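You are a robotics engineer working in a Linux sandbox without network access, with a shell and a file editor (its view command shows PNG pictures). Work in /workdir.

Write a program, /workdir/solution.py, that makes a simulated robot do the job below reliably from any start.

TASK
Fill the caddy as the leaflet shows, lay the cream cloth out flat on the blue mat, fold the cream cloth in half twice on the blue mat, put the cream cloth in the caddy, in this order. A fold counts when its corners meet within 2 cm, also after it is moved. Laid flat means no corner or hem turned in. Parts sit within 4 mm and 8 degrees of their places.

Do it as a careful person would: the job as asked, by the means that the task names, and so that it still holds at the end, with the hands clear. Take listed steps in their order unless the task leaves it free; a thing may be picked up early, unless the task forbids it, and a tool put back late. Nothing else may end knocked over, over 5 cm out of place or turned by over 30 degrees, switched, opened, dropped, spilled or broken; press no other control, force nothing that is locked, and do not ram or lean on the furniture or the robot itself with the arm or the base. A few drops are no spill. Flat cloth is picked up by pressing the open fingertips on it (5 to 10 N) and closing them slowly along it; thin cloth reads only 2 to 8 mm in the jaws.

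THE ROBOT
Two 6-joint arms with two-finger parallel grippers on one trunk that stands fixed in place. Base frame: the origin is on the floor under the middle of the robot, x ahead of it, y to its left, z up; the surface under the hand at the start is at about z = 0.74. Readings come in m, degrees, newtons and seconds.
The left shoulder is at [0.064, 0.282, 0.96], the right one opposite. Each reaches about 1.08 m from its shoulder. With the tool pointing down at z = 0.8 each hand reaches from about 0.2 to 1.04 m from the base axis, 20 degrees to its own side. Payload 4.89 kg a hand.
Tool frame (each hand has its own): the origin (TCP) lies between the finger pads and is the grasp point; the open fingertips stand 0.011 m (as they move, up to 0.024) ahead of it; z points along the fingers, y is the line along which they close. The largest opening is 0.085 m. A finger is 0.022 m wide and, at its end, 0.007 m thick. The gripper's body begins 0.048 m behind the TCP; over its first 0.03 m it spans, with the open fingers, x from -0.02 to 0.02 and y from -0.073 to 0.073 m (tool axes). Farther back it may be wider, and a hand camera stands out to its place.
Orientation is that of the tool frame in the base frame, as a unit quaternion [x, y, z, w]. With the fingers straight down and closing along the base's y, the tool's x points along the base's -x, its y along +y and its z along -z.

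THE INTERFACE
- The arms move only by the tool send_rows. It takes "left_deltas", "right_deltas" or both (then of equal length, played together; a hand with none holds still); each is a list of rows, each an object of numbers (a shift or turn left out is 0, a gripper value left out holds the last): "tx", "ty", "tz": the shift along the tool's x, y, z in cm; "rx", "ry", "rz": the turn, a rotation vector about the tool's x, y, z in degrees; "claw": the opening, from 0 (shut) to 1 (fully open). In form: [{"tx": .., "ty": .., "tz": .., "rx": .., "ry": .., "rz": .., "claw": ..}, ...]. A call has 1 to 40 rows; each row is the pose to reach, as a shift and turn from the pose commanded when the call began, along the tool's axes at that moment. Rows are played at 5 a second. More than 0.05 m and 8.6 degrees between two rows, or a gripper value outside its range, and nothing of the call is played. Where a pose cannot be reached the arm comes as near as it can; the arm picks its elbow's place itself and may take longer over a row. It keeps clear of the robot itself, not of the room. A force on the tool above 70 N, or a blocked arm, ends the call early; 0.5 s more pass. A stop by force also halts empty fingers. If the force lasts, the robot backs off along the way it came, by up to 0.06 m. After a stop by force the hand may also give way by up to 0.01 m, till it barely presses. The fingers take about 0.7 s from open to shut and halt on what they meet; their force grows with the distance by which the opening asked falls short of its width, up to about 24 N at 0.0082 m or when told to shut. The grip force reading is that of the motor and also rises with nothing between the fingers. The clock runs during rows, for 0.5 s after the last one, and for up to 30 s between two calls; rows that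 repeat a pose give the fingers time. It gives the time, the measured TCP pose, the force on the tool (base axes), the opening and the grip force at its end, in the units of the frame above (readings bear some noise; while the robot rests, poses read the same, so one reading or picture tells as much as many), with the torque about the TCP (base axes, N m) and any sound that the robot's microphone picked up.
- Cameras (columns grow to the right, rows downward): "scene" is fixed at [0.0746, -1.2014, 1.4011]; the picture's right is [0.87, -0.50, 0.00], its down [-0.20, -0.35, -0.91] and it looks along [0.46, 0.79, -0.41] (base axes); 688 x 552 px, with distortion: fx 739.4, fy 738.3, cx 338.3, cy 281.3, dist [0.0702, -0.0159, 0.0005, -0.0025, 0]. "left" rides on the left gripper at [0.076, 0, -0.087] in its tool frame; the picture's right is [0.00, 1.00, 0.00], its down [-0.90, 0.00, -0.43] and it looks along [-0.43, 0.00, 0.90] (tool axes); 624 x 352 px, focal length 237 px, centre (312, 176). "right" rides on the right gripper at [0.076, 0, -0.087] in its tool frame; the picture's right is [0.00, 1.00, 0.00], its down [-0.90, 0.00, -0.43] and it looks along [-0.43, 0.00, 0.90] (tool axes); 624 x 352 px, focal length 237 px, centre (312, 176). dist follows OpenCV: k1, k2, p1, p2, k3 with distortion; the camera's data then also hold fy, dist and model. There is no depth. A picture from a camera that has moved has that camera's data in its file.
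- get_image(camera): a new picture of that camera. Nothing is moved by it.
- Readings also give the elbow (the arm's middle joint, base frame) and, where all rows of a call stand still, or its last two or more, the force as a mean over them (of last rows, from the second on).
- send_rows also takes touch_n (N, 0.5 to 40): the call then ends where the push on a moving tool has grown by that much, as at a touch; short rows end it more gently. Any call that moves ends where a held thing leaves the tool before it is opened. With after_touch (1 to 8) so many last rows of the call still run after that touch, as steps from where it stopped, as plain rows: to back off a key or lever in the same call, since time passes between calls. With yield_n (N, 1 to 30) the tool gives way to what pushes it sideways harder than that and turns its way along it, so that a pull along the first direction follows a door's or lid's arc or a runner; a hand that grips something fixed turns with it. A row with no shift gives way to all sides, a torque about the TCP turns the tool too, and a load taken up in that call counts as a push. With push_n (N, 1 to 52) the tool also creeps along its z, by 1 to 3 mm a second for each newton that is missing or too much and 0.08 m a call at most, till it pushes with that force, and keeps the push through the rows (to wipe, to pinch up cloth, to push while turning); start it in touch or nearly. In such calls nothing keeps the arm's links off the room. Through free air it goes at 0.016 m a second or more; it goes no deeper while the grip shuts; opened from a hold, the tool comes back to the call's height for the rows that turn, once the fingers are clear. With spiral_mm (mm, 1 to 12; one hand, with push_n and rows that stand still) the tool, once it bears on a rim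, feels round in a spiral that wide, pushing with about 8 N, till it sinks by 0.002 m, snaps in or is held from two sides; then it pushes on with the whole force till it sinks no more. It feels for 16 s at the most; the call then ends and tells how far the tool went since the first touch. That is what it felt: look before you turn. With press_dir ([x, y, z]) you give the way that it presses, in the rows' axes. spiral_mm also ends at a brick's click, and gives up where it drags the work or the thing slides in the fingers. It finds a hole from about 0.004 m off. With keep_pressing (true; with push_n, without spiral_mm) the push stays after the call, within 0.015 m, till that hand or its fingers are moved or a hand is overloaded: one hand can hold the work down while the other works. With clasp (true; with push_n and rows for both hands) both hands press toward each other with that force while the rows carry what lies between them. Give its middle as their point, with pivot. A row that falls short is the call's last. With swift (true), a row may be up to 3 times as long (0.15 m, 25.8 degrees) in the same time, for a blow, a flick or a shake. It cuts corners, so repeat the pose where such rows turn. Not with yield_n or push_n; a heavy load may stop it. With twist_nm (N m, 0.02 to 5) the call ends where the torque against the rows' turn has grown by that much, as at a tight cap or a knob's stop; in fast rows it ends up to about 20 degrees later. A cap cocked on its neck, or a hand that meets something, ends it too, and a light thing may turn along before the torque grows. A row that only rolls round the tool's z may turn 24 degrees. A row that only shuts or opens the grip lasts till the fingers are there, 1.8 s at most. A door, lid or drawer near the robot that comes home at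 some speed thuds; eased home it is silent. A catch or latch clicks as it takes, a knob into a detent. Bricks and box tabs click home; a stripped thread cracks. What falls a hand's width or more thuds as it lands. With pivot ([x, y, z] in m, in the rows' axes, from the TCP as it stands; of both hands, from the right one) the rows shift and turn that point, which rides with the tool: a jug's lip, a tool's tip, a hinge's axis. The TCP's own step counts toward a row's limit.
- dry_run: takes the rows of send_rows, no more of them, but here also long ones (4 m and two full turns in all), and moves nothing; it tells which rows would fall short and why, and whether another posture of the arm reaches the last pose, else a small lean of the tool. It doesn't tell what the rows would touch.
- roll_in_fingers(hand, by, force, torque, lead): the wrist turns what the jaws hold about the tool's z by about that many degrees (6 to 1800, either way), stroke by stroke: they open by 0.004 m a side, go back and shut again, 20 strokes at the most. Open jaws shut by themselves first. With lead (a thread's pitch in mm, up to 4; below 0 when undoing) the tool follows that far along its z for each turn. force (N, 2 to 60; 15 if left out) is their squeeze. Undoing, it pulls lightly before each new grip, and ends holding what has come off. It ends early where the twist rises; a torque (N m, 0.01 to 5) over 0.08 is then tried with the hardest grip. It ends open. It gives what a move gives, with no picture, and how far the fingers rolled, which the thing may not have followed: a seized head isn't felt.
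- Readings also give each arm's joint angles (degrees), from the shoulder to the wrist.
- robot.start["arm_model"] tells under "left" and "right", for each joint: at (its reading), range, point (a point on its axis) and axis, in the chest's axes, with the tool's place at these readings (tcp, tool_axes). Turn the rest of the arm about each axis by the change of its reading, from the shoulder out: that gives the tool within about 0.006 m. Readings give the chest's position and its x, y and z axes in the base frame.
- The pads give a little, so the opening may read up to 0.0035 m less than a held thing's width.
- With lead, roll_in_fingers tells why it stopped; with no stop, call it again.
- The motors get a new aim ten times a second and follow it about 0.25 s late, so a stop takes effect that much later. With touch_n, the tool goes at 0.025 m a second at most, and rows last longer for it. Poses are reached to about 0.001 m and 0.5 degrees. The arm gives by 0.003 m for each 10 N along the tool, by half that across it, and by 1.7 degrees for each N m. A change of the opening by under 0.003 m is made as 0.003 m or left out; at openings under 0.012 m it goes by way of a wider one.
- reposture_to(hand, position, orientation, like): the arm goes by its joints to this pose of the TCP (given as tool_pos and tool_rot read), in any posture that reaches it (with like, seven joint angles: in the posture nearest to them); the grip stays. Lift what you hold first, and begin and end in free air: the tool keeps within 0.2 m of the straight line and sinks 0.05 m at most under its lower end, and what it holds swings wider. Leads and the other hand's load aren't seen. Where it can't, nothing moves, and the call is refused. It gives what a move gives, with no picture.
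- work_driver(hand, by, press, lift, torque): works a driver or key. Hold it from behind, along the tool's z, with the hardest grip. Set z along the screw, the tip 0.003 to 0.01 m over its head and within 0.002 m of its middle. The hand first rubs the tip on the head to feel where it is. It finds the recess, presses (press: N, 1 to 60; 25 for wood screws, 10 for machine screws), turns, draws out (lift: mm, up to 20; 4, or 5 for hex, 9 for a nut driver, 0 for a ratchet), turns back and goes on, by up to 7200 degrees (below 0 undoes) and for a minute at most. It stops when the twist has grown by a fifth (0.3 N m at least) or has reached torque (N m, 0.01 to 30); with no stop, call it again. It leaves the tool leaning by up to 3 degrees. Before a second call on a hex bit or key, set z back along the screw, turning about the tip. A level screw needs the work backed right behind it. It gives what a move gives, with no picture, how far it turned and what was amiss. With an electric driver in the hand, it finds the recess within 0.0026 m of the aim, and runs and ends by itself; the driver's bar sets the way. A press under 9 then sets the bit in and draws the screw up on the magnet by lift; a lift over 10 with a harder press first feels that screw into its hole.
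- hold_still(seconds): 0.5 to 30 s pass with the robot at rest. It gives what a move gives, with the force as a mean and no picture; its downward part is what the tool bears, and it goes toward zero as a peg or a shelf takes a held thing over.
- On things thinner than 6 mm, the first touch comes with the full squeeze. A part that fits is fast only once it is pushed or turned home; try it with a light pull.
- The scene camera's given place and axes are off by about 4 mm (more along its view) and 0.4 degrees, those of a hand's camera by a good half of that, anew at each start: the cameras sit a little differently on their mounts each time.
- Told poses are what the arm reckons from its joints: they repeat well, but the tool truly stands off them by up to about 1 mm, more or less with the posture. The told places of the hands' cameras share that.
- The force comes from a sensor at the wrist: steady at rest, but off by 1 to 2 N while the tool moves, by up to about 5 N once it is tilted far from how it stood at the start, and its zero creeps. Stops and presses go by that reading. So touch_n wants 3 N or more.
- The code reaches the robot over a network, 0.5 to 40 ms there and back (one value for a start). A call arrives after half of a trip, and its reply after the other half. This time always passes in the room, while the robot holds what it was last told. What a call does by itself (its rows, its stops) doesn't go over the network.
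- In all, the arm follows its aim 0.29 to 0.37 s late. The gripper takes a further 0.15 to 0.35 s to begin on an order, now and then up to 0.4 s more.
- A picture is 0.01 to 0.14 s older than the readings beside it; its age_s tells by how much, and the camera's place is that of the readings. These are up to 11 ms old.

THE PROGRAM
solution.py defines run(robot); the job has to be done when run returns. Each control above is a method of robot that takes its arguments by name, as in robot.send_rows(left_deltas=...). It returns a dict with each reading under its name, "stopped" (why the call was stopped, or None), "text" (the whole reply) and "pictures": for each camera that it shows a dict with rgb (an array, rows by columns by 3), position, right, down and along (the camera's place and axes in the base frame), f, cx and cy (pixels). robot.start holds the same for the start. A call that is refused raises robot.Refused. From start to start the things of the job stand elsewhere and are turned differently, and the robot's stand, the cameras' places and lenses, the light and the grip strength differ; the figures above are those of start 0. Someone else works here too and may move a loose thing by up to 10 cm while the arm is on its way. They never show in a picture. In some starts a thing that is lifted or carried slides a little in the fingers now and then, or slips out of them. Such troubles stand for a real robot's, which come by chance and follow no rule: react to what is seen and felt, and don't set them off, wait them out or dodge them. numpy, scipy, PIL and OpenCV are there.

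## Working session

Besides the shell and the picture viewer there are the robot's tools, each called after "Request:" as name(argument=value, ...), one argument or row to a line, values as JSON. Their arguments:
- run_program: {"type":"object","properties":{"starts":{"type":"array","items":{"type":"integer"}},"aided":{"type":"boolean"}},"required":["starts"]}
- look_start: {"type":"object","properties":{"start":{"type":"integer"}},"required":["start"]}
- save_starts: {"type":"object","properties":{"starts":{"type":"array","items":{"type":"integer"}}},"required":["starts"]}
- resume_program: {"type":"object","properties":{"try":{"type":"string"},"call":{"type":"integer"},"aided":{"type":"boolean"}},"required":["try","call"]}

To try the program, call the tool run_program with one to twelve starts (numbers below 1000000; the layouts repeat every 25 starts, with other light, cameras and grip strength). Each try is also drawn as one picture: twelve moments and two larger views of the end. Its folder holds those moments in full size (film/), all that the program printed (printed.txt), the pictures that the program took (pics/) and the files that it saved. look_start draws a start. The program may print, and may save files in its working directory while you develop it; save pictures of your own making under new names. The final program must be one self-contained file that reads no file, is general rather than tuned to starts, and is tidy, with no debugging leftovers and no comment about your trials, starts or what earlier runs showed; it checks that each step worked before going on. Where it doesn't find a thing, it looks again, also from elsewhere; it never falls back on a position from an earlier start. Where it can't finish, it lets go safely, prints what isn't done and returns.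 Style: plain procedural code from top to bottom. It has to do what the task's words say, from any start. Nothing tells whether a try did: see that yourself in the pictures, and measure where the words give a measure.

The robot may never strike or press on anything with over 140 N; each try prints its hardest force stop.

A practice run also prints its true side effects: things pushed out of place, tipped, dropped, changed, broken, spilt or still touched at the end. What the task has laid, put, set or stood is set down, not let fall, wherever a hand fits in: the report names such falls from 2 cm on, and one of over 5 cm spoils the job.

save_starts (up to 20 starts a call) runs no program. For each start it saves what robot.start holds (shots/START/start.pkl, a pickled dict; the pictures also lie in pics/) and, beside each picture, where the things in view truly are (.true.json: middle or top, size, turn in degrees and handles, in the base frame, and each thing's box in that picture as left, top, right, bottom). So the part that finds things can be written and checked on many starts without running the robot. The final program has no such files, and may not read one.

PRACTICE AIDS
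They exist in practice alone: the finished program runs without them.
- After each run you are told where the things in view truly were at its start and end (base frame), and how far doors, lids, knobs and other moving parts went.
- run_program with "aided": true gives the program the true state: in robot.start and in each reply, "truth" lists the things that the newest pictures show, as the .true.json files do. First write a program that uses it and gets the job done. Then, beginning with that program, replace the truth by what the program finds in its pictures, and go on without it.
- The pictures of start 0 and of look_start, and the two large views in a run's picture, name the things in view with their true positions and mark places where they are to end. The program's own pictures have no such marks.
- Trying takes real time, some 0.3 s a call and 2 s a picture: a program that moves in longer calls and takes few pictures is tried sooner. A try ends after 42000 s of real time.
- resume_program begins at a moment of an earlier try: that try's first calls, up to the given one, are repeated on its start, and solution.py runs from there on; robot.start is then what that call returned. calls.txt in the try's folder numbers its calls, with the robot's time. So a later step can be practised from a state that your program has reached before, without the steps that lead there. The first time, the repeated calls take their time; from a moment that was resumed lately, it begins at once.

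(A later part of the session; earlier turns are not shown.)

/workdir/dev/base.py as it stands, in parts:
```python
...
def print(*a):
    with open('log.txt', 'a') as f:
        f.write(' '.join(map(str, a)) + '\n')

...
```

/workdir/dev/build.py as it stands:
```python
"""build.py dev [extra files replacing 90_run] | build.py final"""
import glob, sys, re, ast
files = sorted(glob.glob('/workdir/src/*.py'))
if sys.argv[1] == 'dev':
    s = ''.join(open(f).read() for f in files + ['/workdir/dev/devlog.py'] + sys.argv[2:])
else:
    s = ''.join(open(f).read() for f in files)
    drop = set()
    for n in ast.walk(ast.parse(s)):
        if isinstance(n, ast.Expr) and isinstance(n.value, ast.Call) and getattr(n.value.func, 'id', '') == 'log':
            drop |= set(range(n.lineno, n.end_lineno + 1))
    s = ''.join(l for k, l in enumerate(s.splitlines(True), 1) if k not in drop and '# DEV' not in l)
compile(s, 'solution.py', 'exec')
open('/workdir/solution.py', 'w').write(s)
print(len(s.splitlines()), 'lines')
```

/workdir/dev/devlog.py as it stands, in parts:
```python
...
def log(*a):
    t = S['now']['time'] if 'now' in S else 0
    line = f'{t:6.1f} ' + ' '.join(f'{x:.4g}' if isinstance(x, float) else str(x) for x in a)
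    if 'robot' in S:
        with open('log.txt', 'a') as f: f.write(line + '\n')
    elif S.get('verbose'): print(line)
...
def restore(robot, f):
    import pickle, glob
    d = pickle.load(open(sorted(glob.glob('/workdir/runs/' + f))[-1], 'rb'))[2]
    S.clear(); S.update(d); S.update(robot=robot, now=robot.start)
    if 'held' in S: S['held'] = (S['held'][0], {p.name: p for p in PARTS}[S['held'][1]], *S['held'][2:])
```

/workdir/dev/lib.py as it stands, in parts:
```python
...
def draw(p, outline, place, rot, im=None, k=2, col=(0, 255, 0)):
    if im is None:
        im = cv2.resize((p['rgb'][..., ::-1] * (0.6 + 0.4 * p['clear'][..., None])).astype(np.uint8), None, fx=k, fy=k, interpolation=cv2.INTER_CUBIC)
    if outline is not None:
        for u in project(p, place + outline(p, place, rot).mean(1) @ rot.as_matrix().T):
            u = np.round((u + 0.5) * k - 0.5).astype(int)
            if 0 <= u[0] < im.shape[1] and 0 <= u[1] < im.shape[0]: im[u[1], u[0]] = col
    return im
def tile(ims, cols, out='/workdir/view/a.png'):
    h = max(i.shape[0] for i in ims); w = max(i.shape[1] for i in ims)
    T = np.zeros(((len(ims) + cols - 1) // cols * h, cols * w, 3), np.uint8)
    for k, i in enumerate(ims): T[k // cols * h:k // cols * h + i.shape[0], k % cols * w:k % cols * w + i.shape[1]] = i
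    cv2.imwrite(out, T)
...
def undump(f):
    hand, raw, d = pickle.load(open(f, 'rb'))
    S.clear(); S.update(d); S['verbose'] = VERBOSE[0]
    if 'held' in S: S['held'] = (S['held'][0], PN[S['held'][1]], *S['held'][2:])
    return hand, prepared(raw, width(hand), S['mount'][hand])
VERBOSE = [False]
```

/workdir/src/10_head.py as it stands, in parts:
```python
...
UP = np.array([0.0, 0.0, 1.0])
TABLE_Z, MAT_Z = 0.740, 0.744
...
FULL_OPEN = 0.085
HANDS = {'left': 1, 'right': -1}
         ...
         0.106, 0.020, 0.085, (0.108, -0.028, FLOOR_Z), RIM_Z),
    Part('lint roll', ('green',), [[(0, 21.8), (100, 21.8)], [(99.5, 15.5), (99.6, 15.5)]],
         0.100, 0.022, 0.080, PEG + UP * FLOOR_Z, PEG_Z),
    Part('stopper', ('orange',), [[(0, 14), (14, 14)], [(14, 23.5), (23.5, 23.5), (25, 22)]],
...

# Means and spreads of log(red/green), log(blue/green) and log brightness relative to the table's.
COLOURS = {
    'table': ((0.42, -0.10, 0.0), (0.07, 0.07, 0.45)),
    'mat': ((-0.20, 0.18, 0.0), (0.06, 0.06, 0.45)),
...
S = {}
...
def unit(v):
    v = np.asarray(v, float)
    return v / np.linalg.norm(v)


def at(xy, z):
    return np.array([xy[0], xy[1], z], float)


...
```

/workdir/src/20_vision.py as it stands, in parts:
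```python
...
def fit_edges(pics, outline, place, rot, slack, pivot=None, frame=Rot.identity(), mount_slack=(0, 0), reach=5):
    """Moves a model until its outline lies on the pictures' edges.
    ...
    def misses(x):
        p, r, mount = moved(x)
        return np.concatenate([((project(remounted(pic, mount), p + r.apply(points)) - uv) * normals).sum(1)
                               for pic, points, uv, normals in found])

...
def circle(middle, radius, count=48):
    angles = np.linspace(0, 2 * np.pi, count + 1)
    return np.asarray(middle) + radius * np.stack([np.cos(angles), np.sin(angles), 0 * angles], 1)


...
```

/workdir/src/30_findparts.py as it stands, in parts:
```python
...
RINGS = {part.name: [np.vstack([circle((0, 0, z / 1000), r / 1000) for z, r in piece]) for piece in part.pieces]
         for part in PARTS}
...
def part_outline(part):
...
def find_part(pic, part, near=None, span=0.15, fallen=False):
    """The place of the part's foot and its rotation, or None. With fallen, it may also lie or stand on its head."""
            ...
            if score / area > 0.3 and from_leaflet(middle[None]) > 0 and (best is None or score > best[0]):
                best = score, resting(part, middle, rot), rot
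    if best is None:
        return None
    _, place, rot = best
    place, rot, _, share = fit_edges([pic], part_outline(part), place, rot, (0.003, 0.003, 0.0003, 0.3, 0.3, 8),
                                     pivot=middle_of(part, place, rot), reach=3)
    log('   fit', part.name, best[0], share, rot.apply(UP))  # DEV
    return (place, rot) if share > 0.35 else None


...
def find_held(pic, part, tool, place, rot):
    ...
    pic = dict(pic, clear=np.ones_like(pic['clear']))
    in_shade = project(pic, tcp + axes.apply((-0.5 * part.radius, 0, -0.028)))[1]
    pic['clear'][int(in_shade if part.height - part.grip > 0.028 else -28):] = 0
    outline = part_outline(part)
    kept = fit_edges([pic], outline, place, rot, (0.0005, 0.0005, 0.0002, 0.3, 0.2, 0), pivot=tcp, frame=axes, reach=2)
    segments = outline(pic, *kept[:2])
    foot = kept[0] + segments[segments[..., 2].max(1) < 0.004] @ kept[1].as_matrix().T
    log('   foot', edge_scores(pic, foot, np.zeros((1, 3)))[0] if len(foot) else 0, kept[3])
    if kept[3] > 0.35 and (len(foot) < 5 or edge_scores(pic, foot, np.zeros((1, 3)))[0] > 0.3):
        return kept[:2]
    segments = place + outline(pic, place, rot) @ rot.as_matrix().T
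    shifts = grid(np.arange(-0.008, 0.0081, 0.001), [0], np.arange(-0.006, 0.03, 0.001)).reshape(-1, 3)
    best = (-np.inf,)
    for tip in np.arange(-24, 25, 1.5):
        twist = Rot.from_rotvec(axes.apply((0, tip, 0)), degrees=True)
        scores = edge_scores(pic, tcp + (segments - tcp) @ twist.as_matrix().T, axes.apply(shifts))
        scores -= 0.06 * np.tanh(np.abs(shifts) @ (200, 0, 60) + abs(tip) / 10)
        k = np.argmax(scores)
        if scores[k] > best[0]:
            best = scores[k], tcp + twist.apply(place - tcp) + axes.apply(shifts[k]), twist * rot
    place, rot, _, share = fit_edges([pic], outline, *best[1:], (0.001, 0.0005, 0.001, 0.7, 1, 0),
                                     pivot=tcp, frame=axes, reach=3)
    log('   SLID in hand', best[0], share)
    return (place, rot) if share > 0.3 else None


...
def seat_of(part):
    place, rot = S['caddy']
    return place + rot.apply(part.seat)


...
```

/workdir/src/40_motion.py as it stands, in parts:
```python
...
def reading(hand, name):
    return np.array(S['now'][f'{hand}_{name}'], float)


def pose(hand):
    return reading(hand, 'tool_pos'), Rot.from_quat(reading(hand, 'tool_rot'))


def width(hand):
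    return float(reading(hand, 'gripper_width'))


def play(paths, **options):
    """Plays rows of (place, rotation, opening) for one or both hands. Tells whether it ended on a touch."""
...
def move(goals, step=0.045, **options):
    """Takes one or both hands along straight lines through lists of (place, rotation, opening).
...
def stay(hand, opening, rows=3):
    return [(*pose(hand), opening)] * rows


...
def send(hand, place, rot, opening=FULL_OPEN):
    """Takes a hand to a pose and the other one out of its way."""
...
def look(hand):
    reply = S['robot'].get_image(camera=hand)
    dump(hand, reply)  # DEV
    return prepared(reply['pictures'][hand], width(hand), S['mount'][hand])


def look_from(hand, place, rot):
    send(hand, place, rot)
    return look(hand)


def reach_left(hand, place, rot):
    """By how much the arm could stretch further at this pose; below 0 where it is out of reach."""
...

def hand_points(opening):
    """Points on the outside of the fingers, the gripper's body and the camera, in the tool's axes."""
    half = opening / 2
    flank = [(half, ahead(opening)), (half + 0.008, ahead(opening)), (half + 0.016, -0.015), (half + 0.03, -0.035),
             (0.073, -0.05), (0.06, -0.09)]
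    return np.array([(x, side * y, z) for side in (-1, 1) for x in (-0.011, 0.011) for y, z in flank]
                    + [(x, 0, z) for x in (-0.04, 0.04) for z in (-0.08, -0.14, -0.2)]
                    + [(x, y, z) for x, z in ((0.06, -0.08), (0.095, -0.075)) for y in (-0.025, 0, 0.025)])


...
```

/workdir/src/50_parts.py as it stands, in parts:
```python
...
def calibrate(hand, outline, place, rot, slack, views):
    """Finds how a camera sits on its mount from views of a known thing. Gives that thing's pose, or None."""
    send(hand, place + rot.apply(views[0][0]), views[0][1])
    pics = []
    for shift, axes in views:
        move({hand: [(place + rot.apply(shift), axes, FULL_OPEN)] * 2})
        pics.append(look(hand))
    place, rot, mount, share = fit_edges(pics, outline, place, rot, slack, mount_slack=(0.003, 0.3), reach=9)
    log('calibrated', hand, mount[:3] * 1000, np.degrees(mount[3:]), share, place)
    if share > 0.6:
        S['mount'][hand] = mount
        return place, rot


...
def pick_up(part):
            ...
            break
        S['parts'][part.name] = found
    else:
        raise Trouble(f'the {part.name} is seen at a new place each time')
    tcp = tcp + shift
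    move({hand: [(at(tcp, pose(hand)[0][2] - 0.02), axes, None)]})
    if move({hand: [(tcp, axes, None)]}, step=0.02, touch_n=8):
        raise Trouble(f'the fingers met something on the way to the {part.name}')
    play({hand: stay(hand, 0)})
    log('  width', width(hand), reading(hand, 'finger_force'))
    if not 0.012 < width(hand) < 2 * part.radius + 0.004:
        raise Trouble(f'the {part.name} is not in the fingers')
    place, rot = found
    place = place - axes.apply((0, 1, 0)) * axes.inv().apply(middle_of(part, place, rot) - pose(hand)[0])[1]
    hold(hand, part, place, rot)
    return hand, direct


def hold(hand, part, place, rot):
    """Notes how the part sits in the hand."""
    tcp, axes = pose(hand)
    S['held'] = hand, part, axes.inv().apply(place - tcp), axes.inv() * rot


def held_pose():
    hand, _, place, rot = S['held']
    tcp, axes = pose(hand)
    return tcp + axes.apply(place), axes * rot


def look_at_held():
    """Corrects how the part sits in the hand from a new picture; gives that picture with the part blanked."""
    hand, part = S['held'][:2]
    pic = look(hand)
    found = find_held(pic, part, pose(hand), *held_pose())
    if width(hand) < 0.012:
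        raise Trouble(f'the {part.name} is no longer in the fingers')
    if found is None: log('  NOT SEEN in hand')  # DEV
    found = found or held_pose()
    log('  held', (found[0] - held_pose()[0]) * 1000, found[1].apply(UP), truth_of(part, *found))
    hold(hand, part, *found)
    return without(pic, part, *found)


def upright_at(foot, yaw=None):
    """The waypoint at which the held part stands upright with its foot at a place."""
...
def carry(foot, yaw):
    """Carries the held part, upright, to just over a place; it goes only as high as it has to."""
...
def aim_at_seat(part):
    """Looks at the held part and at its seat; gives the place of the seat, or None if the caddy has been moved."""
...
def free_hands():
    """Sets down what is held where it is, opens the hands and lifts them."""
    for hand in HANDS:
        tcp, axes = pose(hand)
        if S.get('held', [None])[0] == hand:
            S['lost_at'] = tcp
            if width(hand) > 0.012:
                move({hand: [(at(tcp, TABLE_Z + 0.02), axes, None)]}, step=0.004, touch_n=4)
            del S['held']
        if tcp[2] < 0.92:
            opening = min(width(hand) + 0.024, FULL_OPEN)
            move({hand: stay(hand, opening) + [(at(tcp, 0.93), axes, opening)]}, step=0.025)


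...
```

```bash
cd /workdir; cat runs/033_start2/log.txt
```

```text
 225.5 at [-0.0005 -0.0008  0.0528] 0.0408
 228.5   open 0.04 0.04 0.0
 230.3   push [-0.0001 -0.0011  0.0406] [-1.   0.3  4.6] [-0.09 -0.1   0.02] 0.0404
 230.3    foot 0.4106 0.4416
 230.3   held [-0.3873 -0.0223  0.065 ] [0.0011 0.0039 1.    ] | err [-0.3 -1.4 41.7] tilt 0
 232.4   push [-0.0007 -0.0011  0.0402] [-1.1  0.6  5.1] [-0.07 -0.07  0.01] 0.0404
 234.2   push [-0.0005 -0.0011  0.0399] [-0.7  0.5  5.3] [-0.07 -0.03  0.03] 0.0404
 236.0   push [-0.0007 -0.0011  0.0398] [-0.9  0.7  5.5] [-0.1  -0.02  0.02] 0.0404
 237.8   push [-0.0008 -0.0011  0.0398] [-1.   0.6  5.4] [-0.08 -0.03  0.02] 0.0404
 239.6   push [-0.0005 -0.0012  0.0398] [-1.1  0.6  5.4] [-0.07 -0.02  0.03] 0.0404
 241.4   push [-0.0005 -0.0011  0.0396] [-0.9  0.4  6.8] [-0.06 -0.02  0.01] 0.0404
 241.4    foot 0.3569 0.4234
 241.4   held [-0.5313 -0.0732  0.0378] [0.0012 0.0043 1.    ] | err [-0.8 -1.4 40.6] tilt 0
```

```bash
cd /workdir; cat > dev/r1.py <<'EOF'

def run(robot):
    restore(robot, '031_start2/d032*')
    part = ROLL
    for opening in (0.046, 0.045, 0.044, 0.043, 0.042, 0.041, 0.040, 0.038, 0.036):
        play({'right': stay('right', 0.055, 4)})
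        play({'right': stay('right', opening, 5)})
        log('  open', opening, width('right'), reading('right', 'finger_force'))
        tcp, axes = pose('right')
        move({'right': [(tcp + UP * 0.008, None, None)] * 2})
        T = [t for t in robot.get_image(camera='right')['truth'] if 'roll' in t['name']][0]
        log('     lifted', T['centre'], T['size'], width('right'), reading('right', 'finger_force'))
        move({'right': [(tcp, None, None)] * 2})
EOF
python3 dev/build.py dev dev/r1.py
```

```text
1057 lines
```

Request:
resume_program(
  try="031_start2",
  call=118,
  aided=true,
)

```text
start 2: the program crashed; ended at 242 s after 22 calls; force stops 0; side effects: caddy roll is still touched; picture: runs/034_start2/film.png
truly, at the start (base frame, m): blue starch bottle middle [0.777, 0.313, 0.803], turned -34.0 degrees; yellow stain stick middle [0.881, 0.375, 0.786], turned 103.0 degrees; round clothes brush middle [0.865, 0.235, 0.793], turned -140.0 degrees; green lint roll middle [1.036, 0.256, 0.79], turned 7.0 degrees; orange stopper middle [0.704, 0.453, 0.752], turned 163.0 degrees; cream cloth middle [0.638, 0.274, 0.752], its own corners [[0.55, 0.393, 0.743], [0.557, 0.166, 0.741], [0.689, 0.156, 0.741], [0.715, 0.388, 0.741]], 41% lying open; blue mat top [0.725, -0.055, 0.744], turned -90.0 degrees; caddy top [0.673, -0.425, 0.744], turned -90.0 degrees; caddy middle [0.71, -0.425, 0.772], turned -90.0 degrees
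truly, at the end (base frame, m): blue starch bottle middle [0.818, -0.332, 0.808], turned 10.0 degrees; yellow stain stick middle [0.818, -0.391, 0.791], turned 148.0 degrees; round clothes brush middle [0.818, -0.452, 0.798], turned -95.0 degrees; green lint roll middle [0.726, -0.035, 0.794], turned 9.0 degrees; orange stopper middle [0.704, 0.453, 0.752], turned 163.0 degrees; cream cloth middle [0.638, 0.274, 0.752], its own corners [[0.55, 0.393, 0.743], [0.557, 0.166, 0.741], [0.689, 0.156, 0.741], [0.715, 0.388, 0.741]], 41% lying open; blue mat top [0.725, -0.055, 0.744], turned -90.0 degrees; caddy top [0.673, -0.425, 0.744], turned -90.0 degrees; leaflet middle [1.06, -0.077, 0.873], turned -89.0 degrees; caddy middle [0.71, -0.425, 0.772], turned -90.0 degrees
Traceback (most recent call last):
  File "solution.py", line 1051, in run
    play({'right': stay('right', opening, 5)})
    ~~~~^^^^^^^^^^^^^^^^^^^^^^^^^^^^^^^^^^^^^^
  File "solution.py", line 550, in play
    raise Trouble(stopped)
<run_path>.Trouble: stopped in row 5 (right hand): the held thing left the tool; the commanded pose is now the measured one
```

```bash
cd /workdir; cat runs/034_start2/log.txt
```

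```text
 217.9   open 0.046 0.046 0.0
 218.9      lifted [0.726, -0.035, 0.794] [0.046, 0.044, 0.1] 0.046 0.1
 223.8   open 0.045 0.0449 0.1
 224.8      lifted [0.726, -0.035, 0.794] [0.046, 0.044, 0.1] 0.0451 0.1
 229.7   open 0.044 0.0439 0.1
 230.7      lifted [0.726, -0.035, 0.794] [0.046, 0.044, 0.1] 0.0439 0.0
 235.6   open 0.043 0.0437 1.3
 236.6      lifted [0.726, -0.035, 0.802] [0.046, 0.044, 0.1] 0.0437 1.6
```

```bash
cd /workdir
cat > dev/r1.py <<'EOF'

def run(robot):
    restore(robot, '031_start2/d032*')
    part = ROLL
    play({'right': stay('right', 0.0425, 6)})
    log('  open', width('right'), reading('right', 'finger_force'))
    place, rot = np.array([0.7255, -0.035, 0.744]), Rot.identity()
    hold('right', part, place, rot)
    mouth = TABLE_Z + part.mouth
    beside = S['caddy'][1].apply((-0.075, -0.2 * part.seat[1], 0))
    carry(at(seat_of(part) + beside, mouth + 0.015), 90)
    seat = aim_at_seat(part)
    log('  grip', width('right'), reading('right', 'finger_force'))
    for miss in [(0, 0), (1, 0), (-1, 0), (0, 1), (0, -1), (2, 0), (-2, 0), (0, 2), (0, -2), (3, 0), (0, 3), (0, -3)]:
        m = at(miss, 0) / 1000
        try:
            move({'right': [upright_at(at(seat + m, mouth + rise)) for rise in (0.015, 0.005)]}, step=0.02)
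            touched = move({'right': [upright_at(at(seat + m, mouth - 0.02))]}, step=0.003, touch_n=3)
            T = [t for t in robot.get_image(camera='right')['truth'] if 'roll' in t['name']][0]
            log('  down', miss, touched, held_pose()[0] - seat, reading('right', 'contact_force'), reading('right', 'torque'), T['centre'], T['tilt'], width('right'), reading('right', 'finger_force'))
            move({'right': [(pose('right')[0] + UP * (mouth + 0.012 - held_pose()[0][2]), None, None)]}, step=0.01)
            look_at_held()
        except Trouble as t:
            log('T', t); break
EOF
python3 dev/build.py dev dev/r1.py
```

```text
1068 lines
```

Request:
resume_program(
  try="031_start2",
  call=118,
  aided=true,
)

```text
start 2: the program ran to its end; ended at 253 s after 32 calls; force stops 0; side effects: caddy roll is still touched; picture: runs/035_start2/film.png
truly, at the start (base frame, m): blue starch bottle middle [0.777, 0.313, 0.803], turned -34.0 degrees; yellow stain stick middle [0.881, 0.375, 0.786], turned 103.0 degrees; round clothes brush middle [0.865, 0.235, 0.793], turned -140.0 degrees; green lint roll middle [1.036, 0.256, 0.79], turned 7.0 degrees; orange stopper middle [0.704, 0.453, 0.752], turned 163.0 degrees; cream cloth middle [0.638, 0.274, 0.752], its own corners [[0.55, 0.393, 0.743], [0.557, 0.166, 0.741], [0.689, 0.156, 0.741], [0.715, 0.388, 0.741]], 41% lying open; blue mat top [0.725, -0.055, 0.744], turned -90.0 degrees; caddy top [0.673, -0.425, 0.744], turned -90.0 degrees; caddy middle [0.71, -0.425, 0.772], turned -90.0 degrees
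truly, at the end (base frame, m): blue starch bottle middle [0.818, -0.332, 0.808], turned 10.0 degrees; yellow stain stick middle [0.818, -0.391, 0.791], turned 148.0 degrees; round clothes brush middle [0.818, -0.452, 0.798], turned -95.0 degrees; green lint roll middle [0.823, -0.514, 0.859], turned 54.0 degrees; orange stopper middle [0.704, 0.453, 0.752], turned 163.0 degrees; cream cloth middle [0.638, 0.274, 0.752], its own corners [[0.55, 0.393, 0.743], [0.557, 0.166, 0.741], [0.689, 0.156, 0.741], [0.715, 0.388, 0.741]], 41% lying open; blue mat top [0.725, -0.055, 0.744], turned -90.0 degrees; caddy top [0.673, -0.425, 0.744], turned -90.0 degrees; caddy middle [0.71, -0.425, 0.772], turned -90.0 degrees
```

```bash
cd /workdir; grep -v foot runs/035_start2/log.txt
```

```text
 216.5   open 0.0437 1.1
 216.5   carry 0.02
 221.3   held [-0.3751 -0.7541  0.5678] [ 0.001  -0.0067  1.    ] | err [-0.3 -1.4  0.6] tilt 1
 221.3   caddy [0.005  0.3556 0.    ] 0.8366 | err [0.2 0.3 0. ] tilt 0
 221.3   grip 0.0437 1.2
 225.6   down (0, 0) False [-0.0001  0.0003  0.0385] [ 0.4  0.2 -0.2] [-0.04  0.03  0.03] [0.821, -0.515, 0.833] 1 0.0437 1.3
 227.1   held [-0.9877 -0.1976  0.3179] [0.0047 0.0044 1.    ] | err [-0.8 -1.   1. ] tilt 1
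 230.7   down (1, 0) False [ 0.     -0.0002  0.0386] [-1.6  0.5  0.3] [-0.03  0.03  0.04] [0.822, -0.516, 0.826] 1 0.0432 1.6
 232.1   held [-0.0229 -0.7458 -0.1027] [ 0.0041 -0.0013  1.    ] | err [-0.2 -1.7  8.2] tilt 1
 235.8   down (-1, 0) False [-0.0008 -0.0004  0.0391] [ 0.   0.  -0.4] [0.   0.   0.04] [0.821, -0.515, 0.826] 1 0.0432 2.6
 237.2   held [ 0.2968 -0.4039 -0.0158] [0.0017 0.     1.    ] | err [-0.5 -1.8  8. ] tilt 1
 240.9   down (0, 1) False [0.0001 0.0014 0.0392] [-0.5  0.3 -0.6] [-0.05  0.    0.04] [0.822, -0.514, 0.826] 3 0.0432 2.3
 242.3    SLID in hand 0.6383 0.7266
 242.3   held [ 0.1839 -3.3528 -5.2634] [0.0022 0.0503 0.9987] | err [-0.5 -1.6  1.9] tilt 3
 246.2   down (0, -1) False [-0.0002 -0.0009  0.0383] [-0.1  0.3 -0.2] [-0.05 -0.01  0.04] [0.821, -0.515, 0.831] 0 0.0432 1.6
 247.7   held [ 0.0539 -0.5599 -0.2452] [ 0.0013 -0.0018  1.    ] | err [ 0.3 -2.6  2.1] tilt 0
 251.3   down (2, 0) False [ 0.0017 -0.0001  0.0383] [-2.4  1.1  0.1] [-0.07  0.07  0.02] [0.822, -0.515, 0.828] 2 0.0437 2.8
 252.7 T stopped in row 4 (right hand): the held thing left the tool; the commanded pose is now the measured one
```

```bash
cd /workdir; cat > dev/r1.py <<'EOF'

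def run(robot):
    restore(robot, '031_start2/d032*')
    part = ROLL
    for opening in (0.036, 0.038, 0.039, 0.040, 0.041, 0.042):
        try:
            play({'right': stay('right', opening, 6)})
            log('  open', opening, width('right'), reading('right', 'finger_force'))
            play({'right': stay('right', None, 6)})
            log('      ', opening, width('right'), reading('right', 'finger_force'))
            play({'right': stay('right', 0.06, 6)})
        except Trouble as t:
            log('T', t)
    play({'right': stay('right', 0.041, 6)})
    place, rot = np.array([0.7255, -0.035, 0.744]), Rot.identity()
    hold('right', part, place, rot)
    mouth = TABLE_Z + part.mouth
    beside = S['caddy'][1].apply((-0.075, -0.2 * part.seat[1], 0))
    carry(at(seat_of(part) + beside, mouth + 0.015), 90)
    seat = aim_at_seat(part)
    log('  grip', width('right'), reading('right', 'finger_force'))
    for miss in [(0, 0), (1, 0), (-1, 0), (0, 1), (0, -1), (2, 0), (-2, 0), (0, 2), (0, -2), (3, 0), (0, 3), (0, -3)]:
        m = at(miss, 0) / 1000
        try:
            move({'right': [upright_at(at(seat + m, mouth + rise)) for rise in (0.015, 0.005)]}, step=0.02)
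            touched = move({'right': [upright_at(at(seat + m, mouth - 0.02))]}, step=0.003, touch_n=5)
            T = [t for t in robot.get_image(camera='right')['truth'] if 'roll' in t['name']][0]
            log('  down', miss, touched, held_pose()[0] - seat, reading('right', 'contact_force'), reading('right', 'torque'), T['centre'], T['tilt'], width('right'), reading('right', 'finger_force'))
            move({'right': [(pose('right')[0] + UP * (mouth + 0.012 - held_pose()[0][2]), None, None)]}, step=0.01)
            look_at_held()
        except Trouble as t:
            log('T', t); break
EOF
python3 dev/build.py dev dev/r1.py
```

```text
1076 lines
```

Request:
resume_program(
  try="031_start2",
  call=118,
  aided=true,
)

```text
start 2: the program ran to its end; ended at 316 s after 79 calls; force stops 0; side effects: caddy roll is still touched; picture: runs/036_start2/film.png
truly, at the start (base frame, m): blue starch bottle middle [0.777, 0.313, 0.803], turned -34.0 degrees; yellow stain stick middle [0.881, 0.375, 0.786], turned 103.0 degrees; round clothes brush middle [0.865, 0.235, 0.793], turned -140.0 degrees; green lint roll middle [1.036, 0.256, 0.79], turned 7.0 degrees; orange stopper middle [0.704, 0.453, 0.752], turned 163.0 degrees; cream cloth middle [0.638, 0.274, 0.752], its own corners [[0.55, 0.393, 0.743], [0.557, 0.166, 0.741], [0.689, 0.156, 0.741], [0.715, 0.388, 0.741]], 41% lying open; blue mat top [0.725, -0.055, 0.744], turned -90.0 degrees; caddy top [0.673, -0.425, 0.744], turned -90.0 degrees; caddy middle [0.71, -0.425, 0.772], turned -90.0 degrees
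truly, at the end (base frame, m): blue starch bottle middle [0.818, -0.332, 0.808], turned 10.0 degrees; yellow stain stick middle [0.818, -0.391, 0.791], turned 148.0 degrees; round clothes brush middle [0.818, -0.452, 0.798], turned -95.0 degrees; green lint roll middle [0.822, -0.518, 0.865], turned 54.0 degrees; orange stopper middle [0.704, 0.453, 0.752], turned 163.0 degrees; cream cloth middle [0.638, 0.274, 0.752], its own corners [[0.55, 0.393, 0.743], [0.557, 0.166, 0.741], [0.689, 0.156, 0.741], [0.715, 0.388, 0.741]], 41% lying open; blue mat top [0.725, -0.055, 0.744], turned -90.0 degrees; caddy top [0.673, -0.425, 0.744], turned -90.0 degrees; caddy middle [0.71, -0.425, 0.772], turned -90.0 degrees
```

```bash
cd /workdir; grep -v foot runs/036_start2/log.txt
```

```text
 216.5   open 0.036 0.0413 19.2
 218.3        0.036 0.0413 19.5
 222.9   open 0.038 0.0415 15.1
 224.7        0.038 0.0415 15.8
 229.2   open 0.039 0.042 12.1
 231.0        0.039 0.042 12.0
 235.6   open 0.04 0.042 8.9
 237.4        0.04 0.042 8.9
 241.8   open 0.041 0.0428 5.0
 243.7        0.041 0.0428 4.8
 248.2 T stopped in row 6 (right hand): the held thing left the tool; the commanded pose is now the measured one
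 250.2   carry 0.02
 255.0   held [-0.1888 -0.6758  0.4077] [-0.0016  0.004   1.    ] | err [-0.1 -1.4 -0.1] tilt 0
 255.0   caddy [0.1309 0.1506 0.    ] 0.915 | err [0.3 0.1 0. ] tilt 0
 255.0   grip 0.0424 7.2
 259.3   down (0, 0) False [-0.0002 -0.0005  0.0389] [-0.2  0.4 -0.2] [-0.07 -0.05  0.03] [0.821, -0.516, 0.833] 0 0.0424 7.7
 260.8   held [-0.3036 -0.3883  0.1279] [0.0055 0.0046 1.    ] | err [ 0.3 -1.2  0.9] tilt 0
 264.4   down (1, 0) False [ 0.0002 -0.      0.0383] [-2.3 -0.8  0.2] [-0.11  0.12  0.02] [0.822, -0.515, 0.833] 1 0.0424 7.0
 265.9   held [ 0.1267 -0.6059  0.2804] [0.0024 0.0035 1.    ] | err [ 0.3 -1.6  1.4] tilt 1
 269.5   down (-1, 0) False [-0.0008 -0.0005  0.0385] [-0.1  0.6 -0.1] [-0.1  -0.02  0.04] [0.821, -0.515, 0.833] 1 0.0424 6.8
 270.9   held [ 0.3921 -0.4057  0.3297] [-0.0057  0.0098  0.9999] | err [ 0.1 -1.2  1.5] tilt 1
 274.6   down (0, 1) False [0.0003 0.0012 0.0386] [-0.6  0.1 -0.1] [-0.06  0.    0.03] [0.821, -0.514, 0.833] 2 0.0424 7.3
 276.0   held [ 0.1072 -0.0701  0.2122] [0.0041 0.004  1.    ] | err [-0.2 -0.9  1.2] tilt 2
 279.6   down (0, -1) False [ 0.0004 -0.0012  0.0386] [-0.1  0.1 -0.3] [-0.03  0.    0.03] [0.821, -0.516, 0.833] 0 0.0424 6.6
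 281.1   held [-0.074  -0.3295  0.0118] [0.0004 0.0039 1.    ] | err [-0.3 -1.2  0.9] tilt 0
 284.7   down (2, 0) False [0.0007 0.0003 0.0391] [-2.8 -0.8  0.9] [-0.17  0.18  0.03] [0.822, -0.515, 0.833] 2 0.0424 6.6
 286.2   held [-0.4342 -0.2839  0.2762] [0.0097 0.0067 0.9999] | err [ 0.4 -1.   1.3] tilt 1
 289.8   down (-2, 0) False [-0.0011 -0.0002  0.0388] [ 1.6 -0.5  0.2] [-0.08 -0.16  0.02] [0.82, -0.515, 0.833] 2 0.0424 6.9
 291.2   held [ 0.7214 -0.5195  0.1571] [-0.0108  0.0068  0.9999] | err [-0.3 -1.5  1. ] tilt 1
 294.9   down (0, 2) False [-0.0003  0.0021  0.0385] [-0.2  0.3 -0.2] [-0.12 -0.01  0.02] [0.821, -0.514, 0.832] 2 0.0424 7.0
 296.3   held [-0.5129  0.2448  0.1085] [ 0.0043 -0.006   1.    ] | err [-0.1 -0.6  1. ] tilt 2
 299.9   down (0, -2) False [ 0.0004 -0.0018  0.039 ] [-0.5  0.7 -0.3] [-0.12 -0.07  0.01] [0.822, -0.517, 0.832] 1 0.0424 6.8
 301.4   held [-0.2925 -0.1197 -0.1506] [ 0.0015 -0.0028  1.    ] | err [-0.2 -0.9  1.7] tilt 1
 304.3   down (3, 0) True [ 0.0018 -0.0001  0.0548] [-1.6  0.7 -0.3] [-0.08  0.05  0.03] [0.823, -0.515, 0.849] 1 0.0424 6.8
 305.4   held [-0.0291 -0.3764  0.0239] [ 0.0073 -0.0038  1.    ] | err [-0.4 -1.2  0.9] tilt 1
 309.0   down (0, 3) False [-0.      0.0029  0.0391] [-0.9 -0.1  0.3] [-0.1   0.01  0.03] [0.821, -0.513, 0.833] 4 0.0424 6.7
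 310.4    SLID in hand 0.6265 0.8298
 310.4   held [-0.3126 -4.3342 -0.1075] [-0.0021  0.0697  0.9976] | err [-0.4 -1.5  1.1] tilt 4
 314.3   down (0, -3) False [ 0.     -0.0028  0.0391] [-1.3  0.8 -0.6] [-0.07 -0.04  0.02] [0.821, -0.517, 0.833] 1 0.0424 7.0
 315.8    SLID in hand 0.665 0.7367
 315.8   held [-0.3147  1.6985  0.1636] [ 0.0024 -0.0241  0.9997] | err [-0.6 -1.2  1.1] tilt 1
```

```bash
cd /workdir
cat > dev/t14.py <<'EOF'
exec(open('/workdir/dev/lib.py').read())
VERBOSE[0] = True
hand, pic = undump('runs/031_start7/d030_pick_up.pkl')
print(S['lost_at'], [t for t in S['truth'] if 'roll' in t['name']])
T = [t for t in S['truth'] if 'roll' in t['name']][0]
r = find_part(pic, ROLL, near=S['lost_at'], fallen=True)
place = np.array(T['centre']) - UP * 0.05
im = draw(pic, part_outline(ROLL), place, Rot.identity(), k=3)
hand, pic = undump('runs/032_start2/d038_look_at_held.pkl')
im2 = draw(pic, part_outline(ROLL), seat_of(ROLL), Rot.identity(), k=3)
tile([im[200:900, 400:1400], im2[200:900, 300:1300]], 2)
EOF
python3 dev/t14.py
```

```text
[0.7328 0.1696 0.74  ] [{'name': 'green lint roll', 'centre': [0.734, 0.169, 0.79], 'size': [0.046, 0.044, 0.1], 'yaw': -22.0, 'tilt': 0, 'foot_top_z': [0.74, 0.84]}]
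 192.8    fit lint roll 4841 0.3118 [ 0.0053 -0.001   1.    ]
```

View /workdir/view/a.png

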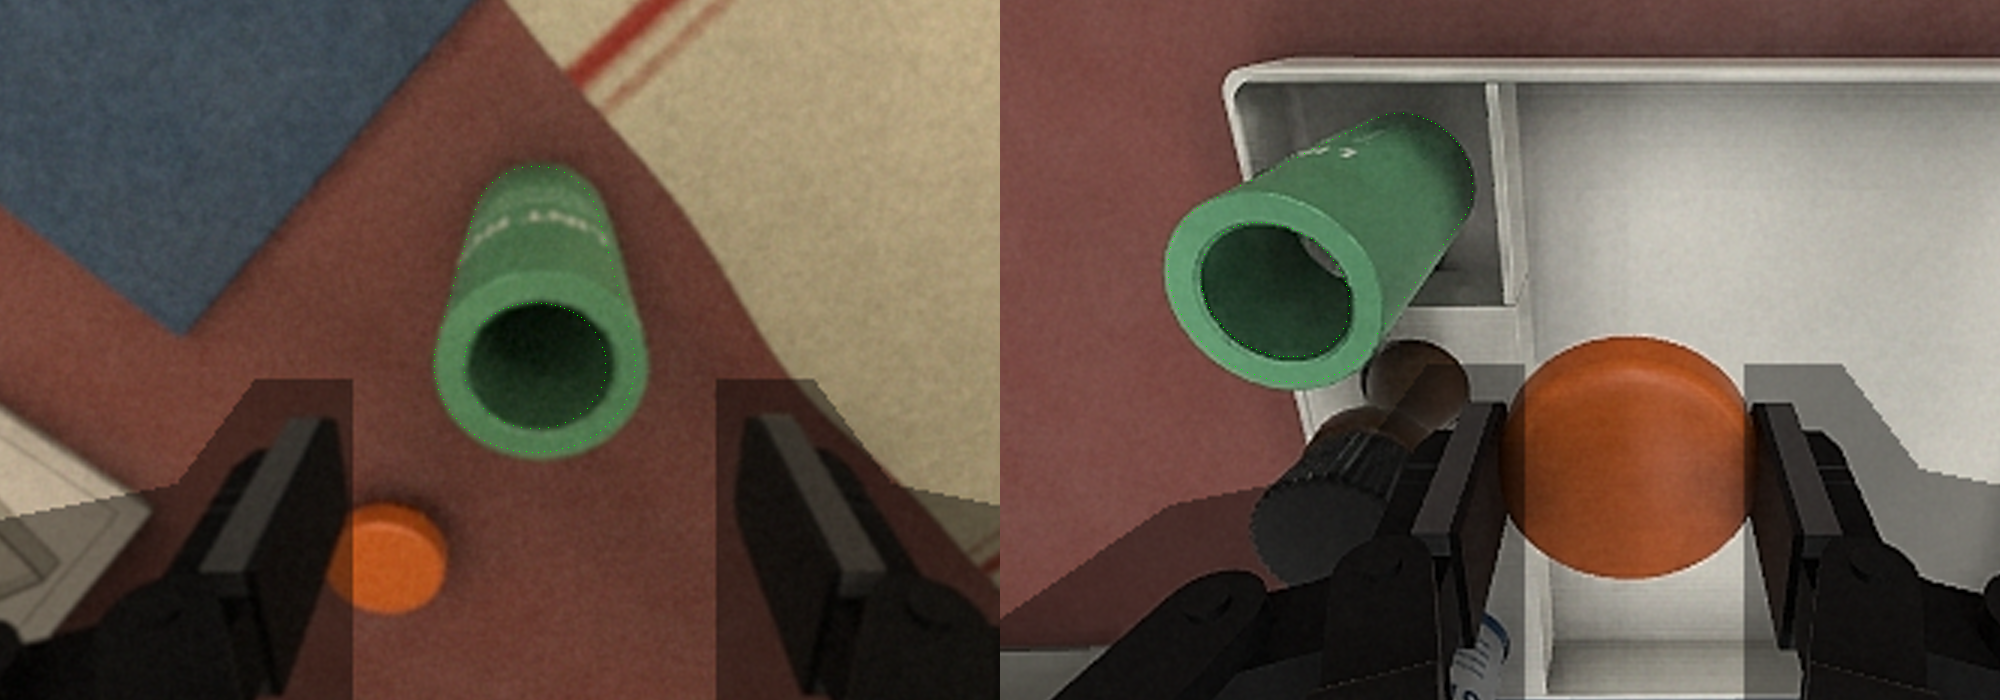

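```bash
cd /workdir; cat > dev/t14.py <<'EOF'
exec(open('/workdir/dev/lib.py').read())
fs = ['runs/031_start7/d030_pick_up.pkl', 'runs/031_start2/d030_pick_up.pkl', 'runs/031_start2/d032_pick_up.pkl', 'runs/031_start1/d030_pick_up.pkl', 'runs/031_start15/d030_pick_up.pkl', 'runs/031_start16/d031_pick_up.pkl', 'runs/032_start2/d038_look_at_held.pkl']
data = []
for f in fs:
    if not os.path.exists(f): continue
    hand, pic = undump(f)
    T = [t for t in S['truth'] if 'roll' in t['name']][0]
    data.append((pic, np.array(T['centre']) - UP * 0.05))
for ro in (21.8, 22.1, 22.4):
    for ri in (15.5, 15.9, 16.3):
        part = ROLL._replace(pieces=[[(0, ro), (100, ro)], [(99.5, ri), (99.6, ri)]])
        RINGS[part.name] = [np.vstack([circle((0, 0, z / 1000), r / 1000) for z, r in piece]) for piece in part.pieces]
        print(ro, ri, [round(fit_edges([pic], part_outline(part), p, Rot.identity(), (0.003, 0.003, 0.0003, 0.3, 0.3, 8), pivot=p + UP * 0.05, reach=3)[3], 2) for pic, p in data])
EOF
python3 dev/t14.py
```

```text
21.8 15.5 [0.35, 0.48, 0.45, 0.44]
21.8 15.9 [0.37, 0.42, 0.46, 0.5]
21.8 16.3 [0.34, 0.5, 0.52, 0.53]
22.1 15.5 [0.36, 0.53, 0.58, 0.5]
22.1 15.9 [0.38, 0.43, 0.61, 0.59]
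22.1 16.3 [0.38, 0.47, 0.63, 0.6]
22.4 15.5 [0.41, 0.74, 0.74, 0.65]
22.4 15.9 [0.51, 0.66, 0.84, 0.76]
22.4 16.3 [0.47, 0.64, 0.81, 0.76]
```

```bash
cd /workdir; sed -i 's/for ro in (21.8, 22.1, 22.4)/for ro in (22.4, 22.7, 23.0)/; s/for ri in (15.5, 15.9, 16.3)/for ri in (15.7, 16.0)/' dev/t14.py; python3 dev/t14.py
```

```text
22.4 15.7 [0.5, 0.7, 0.8, 0.75]
22.4 16.0 [0.48, 0.67, 0.8, 0.77]
22.7 15.7 [0.65, 0.85, 0.89, 0.87]
22.7 16.0 [0.65, 0.84, 0.91, 0.89]
23.0 15.7 [0.79, 0.91, 0.88, 0.92]
23.0 16.0 [0.83, 0.92, 0.93, 0.91]
```

```bash
cd /workdir; python3 - <<'EOF'
import re
def sub(f, a, b):
    s = open(f).read()
    assert s.count(a) == 1, (f, a, s.count(a))
    open(f, 'w').write(s.replace(a, b))
h = 'src/10_head.py'
sub(h, "[[(0, 21.8), (100, 21.8)], [(99.5, 15.5), (99.6, 15.5)]],\n         0.100, 0.022,", "[[(0, 23), (100, 23)], [(99.5, 16), (99.6, 16)]],\n         0.100, 0.023,")
sub(h, "]\n\n# Means and spreads", "]\nROLL_GRIP = 0.0405  # The roll is a soft tube: squeezed harder than to this opening, it no longer fits its peg.\n\n# Means and spreads")
sub('src/30_findparts.py', "kept[3] > 0.35 and", "kept[3] > 0.2 and")
sub('src/30_findparts.py', "if share > 0.35 else None", "if share > 0.3 else None")
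m = 'src/40_motion.py'
sub(m, "    send(hand, place, rot)\n    return look(hand)", "    send(hand, within_reach(hand, place, rot), rot)\n    return look(hand)")
sub(m, "def hand_points(", '''def within_reach(hand, place, rot):
    """The place, drawn in toward the arm as far as it has to be."""
    for _ in range(30):
        if reach_left(hand, place, rot) < 0.008:
            place = place - 0.01 * unit(at(place[:2] - (0.06, 0.42 * HANDS[hand]), 0))
    return place


def hand_points(''')
p = 'src/50_parts.py'
sub(p, """    send(hand, place + rot.apply(views[0][0]), views[0][1])
    pics = []
    for shift, axes in views:
        move({hand: [(place + rot.apply(shift), axes, FULL_OPEN)] * 2})
""", """    views = [(within_reach(hand, place + rot.apply(shift), axes), axes, FULL_OPEN) for shift, axes in views]
    send(hand, *views[0])
    pics = []
    for view in views:
        move({hand: [view] * 2})
""")
sub(p, """    play({hand: stay(hand, 0)})
    log('  width', width(hand), reading(hand, 'finger_force'))
    if not 0.012 < width(hand) < 2 * part.radius + 0.004:
""", """    play({hand: stay(hand, ROLL_GRIP * (part is ROLL), 4)})
    log('  width', width(hand), reading(hand, 'finger_force'))
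    if not holds_part(hand) or width(hand) > 2 * part.radius + 0.004:
""")
sub(p, "def hold(hand, part, place, rot):", '''def holds_part(hand):
    return width(hand) > 0.012 and reading(hand, 'finger_force') > 1.5


def hold(hand, part, place, rot):''')
sub(p, "    if width(hand) < 0.012:\n        raise", "    if not holds_part(hand):\n        raise")
sub(p, "            if width(hand) > 0.012:\n", "            if holds_part(hand):\n")
EOF
python3 dev/build.py dev
```

```text
1058 lines
```

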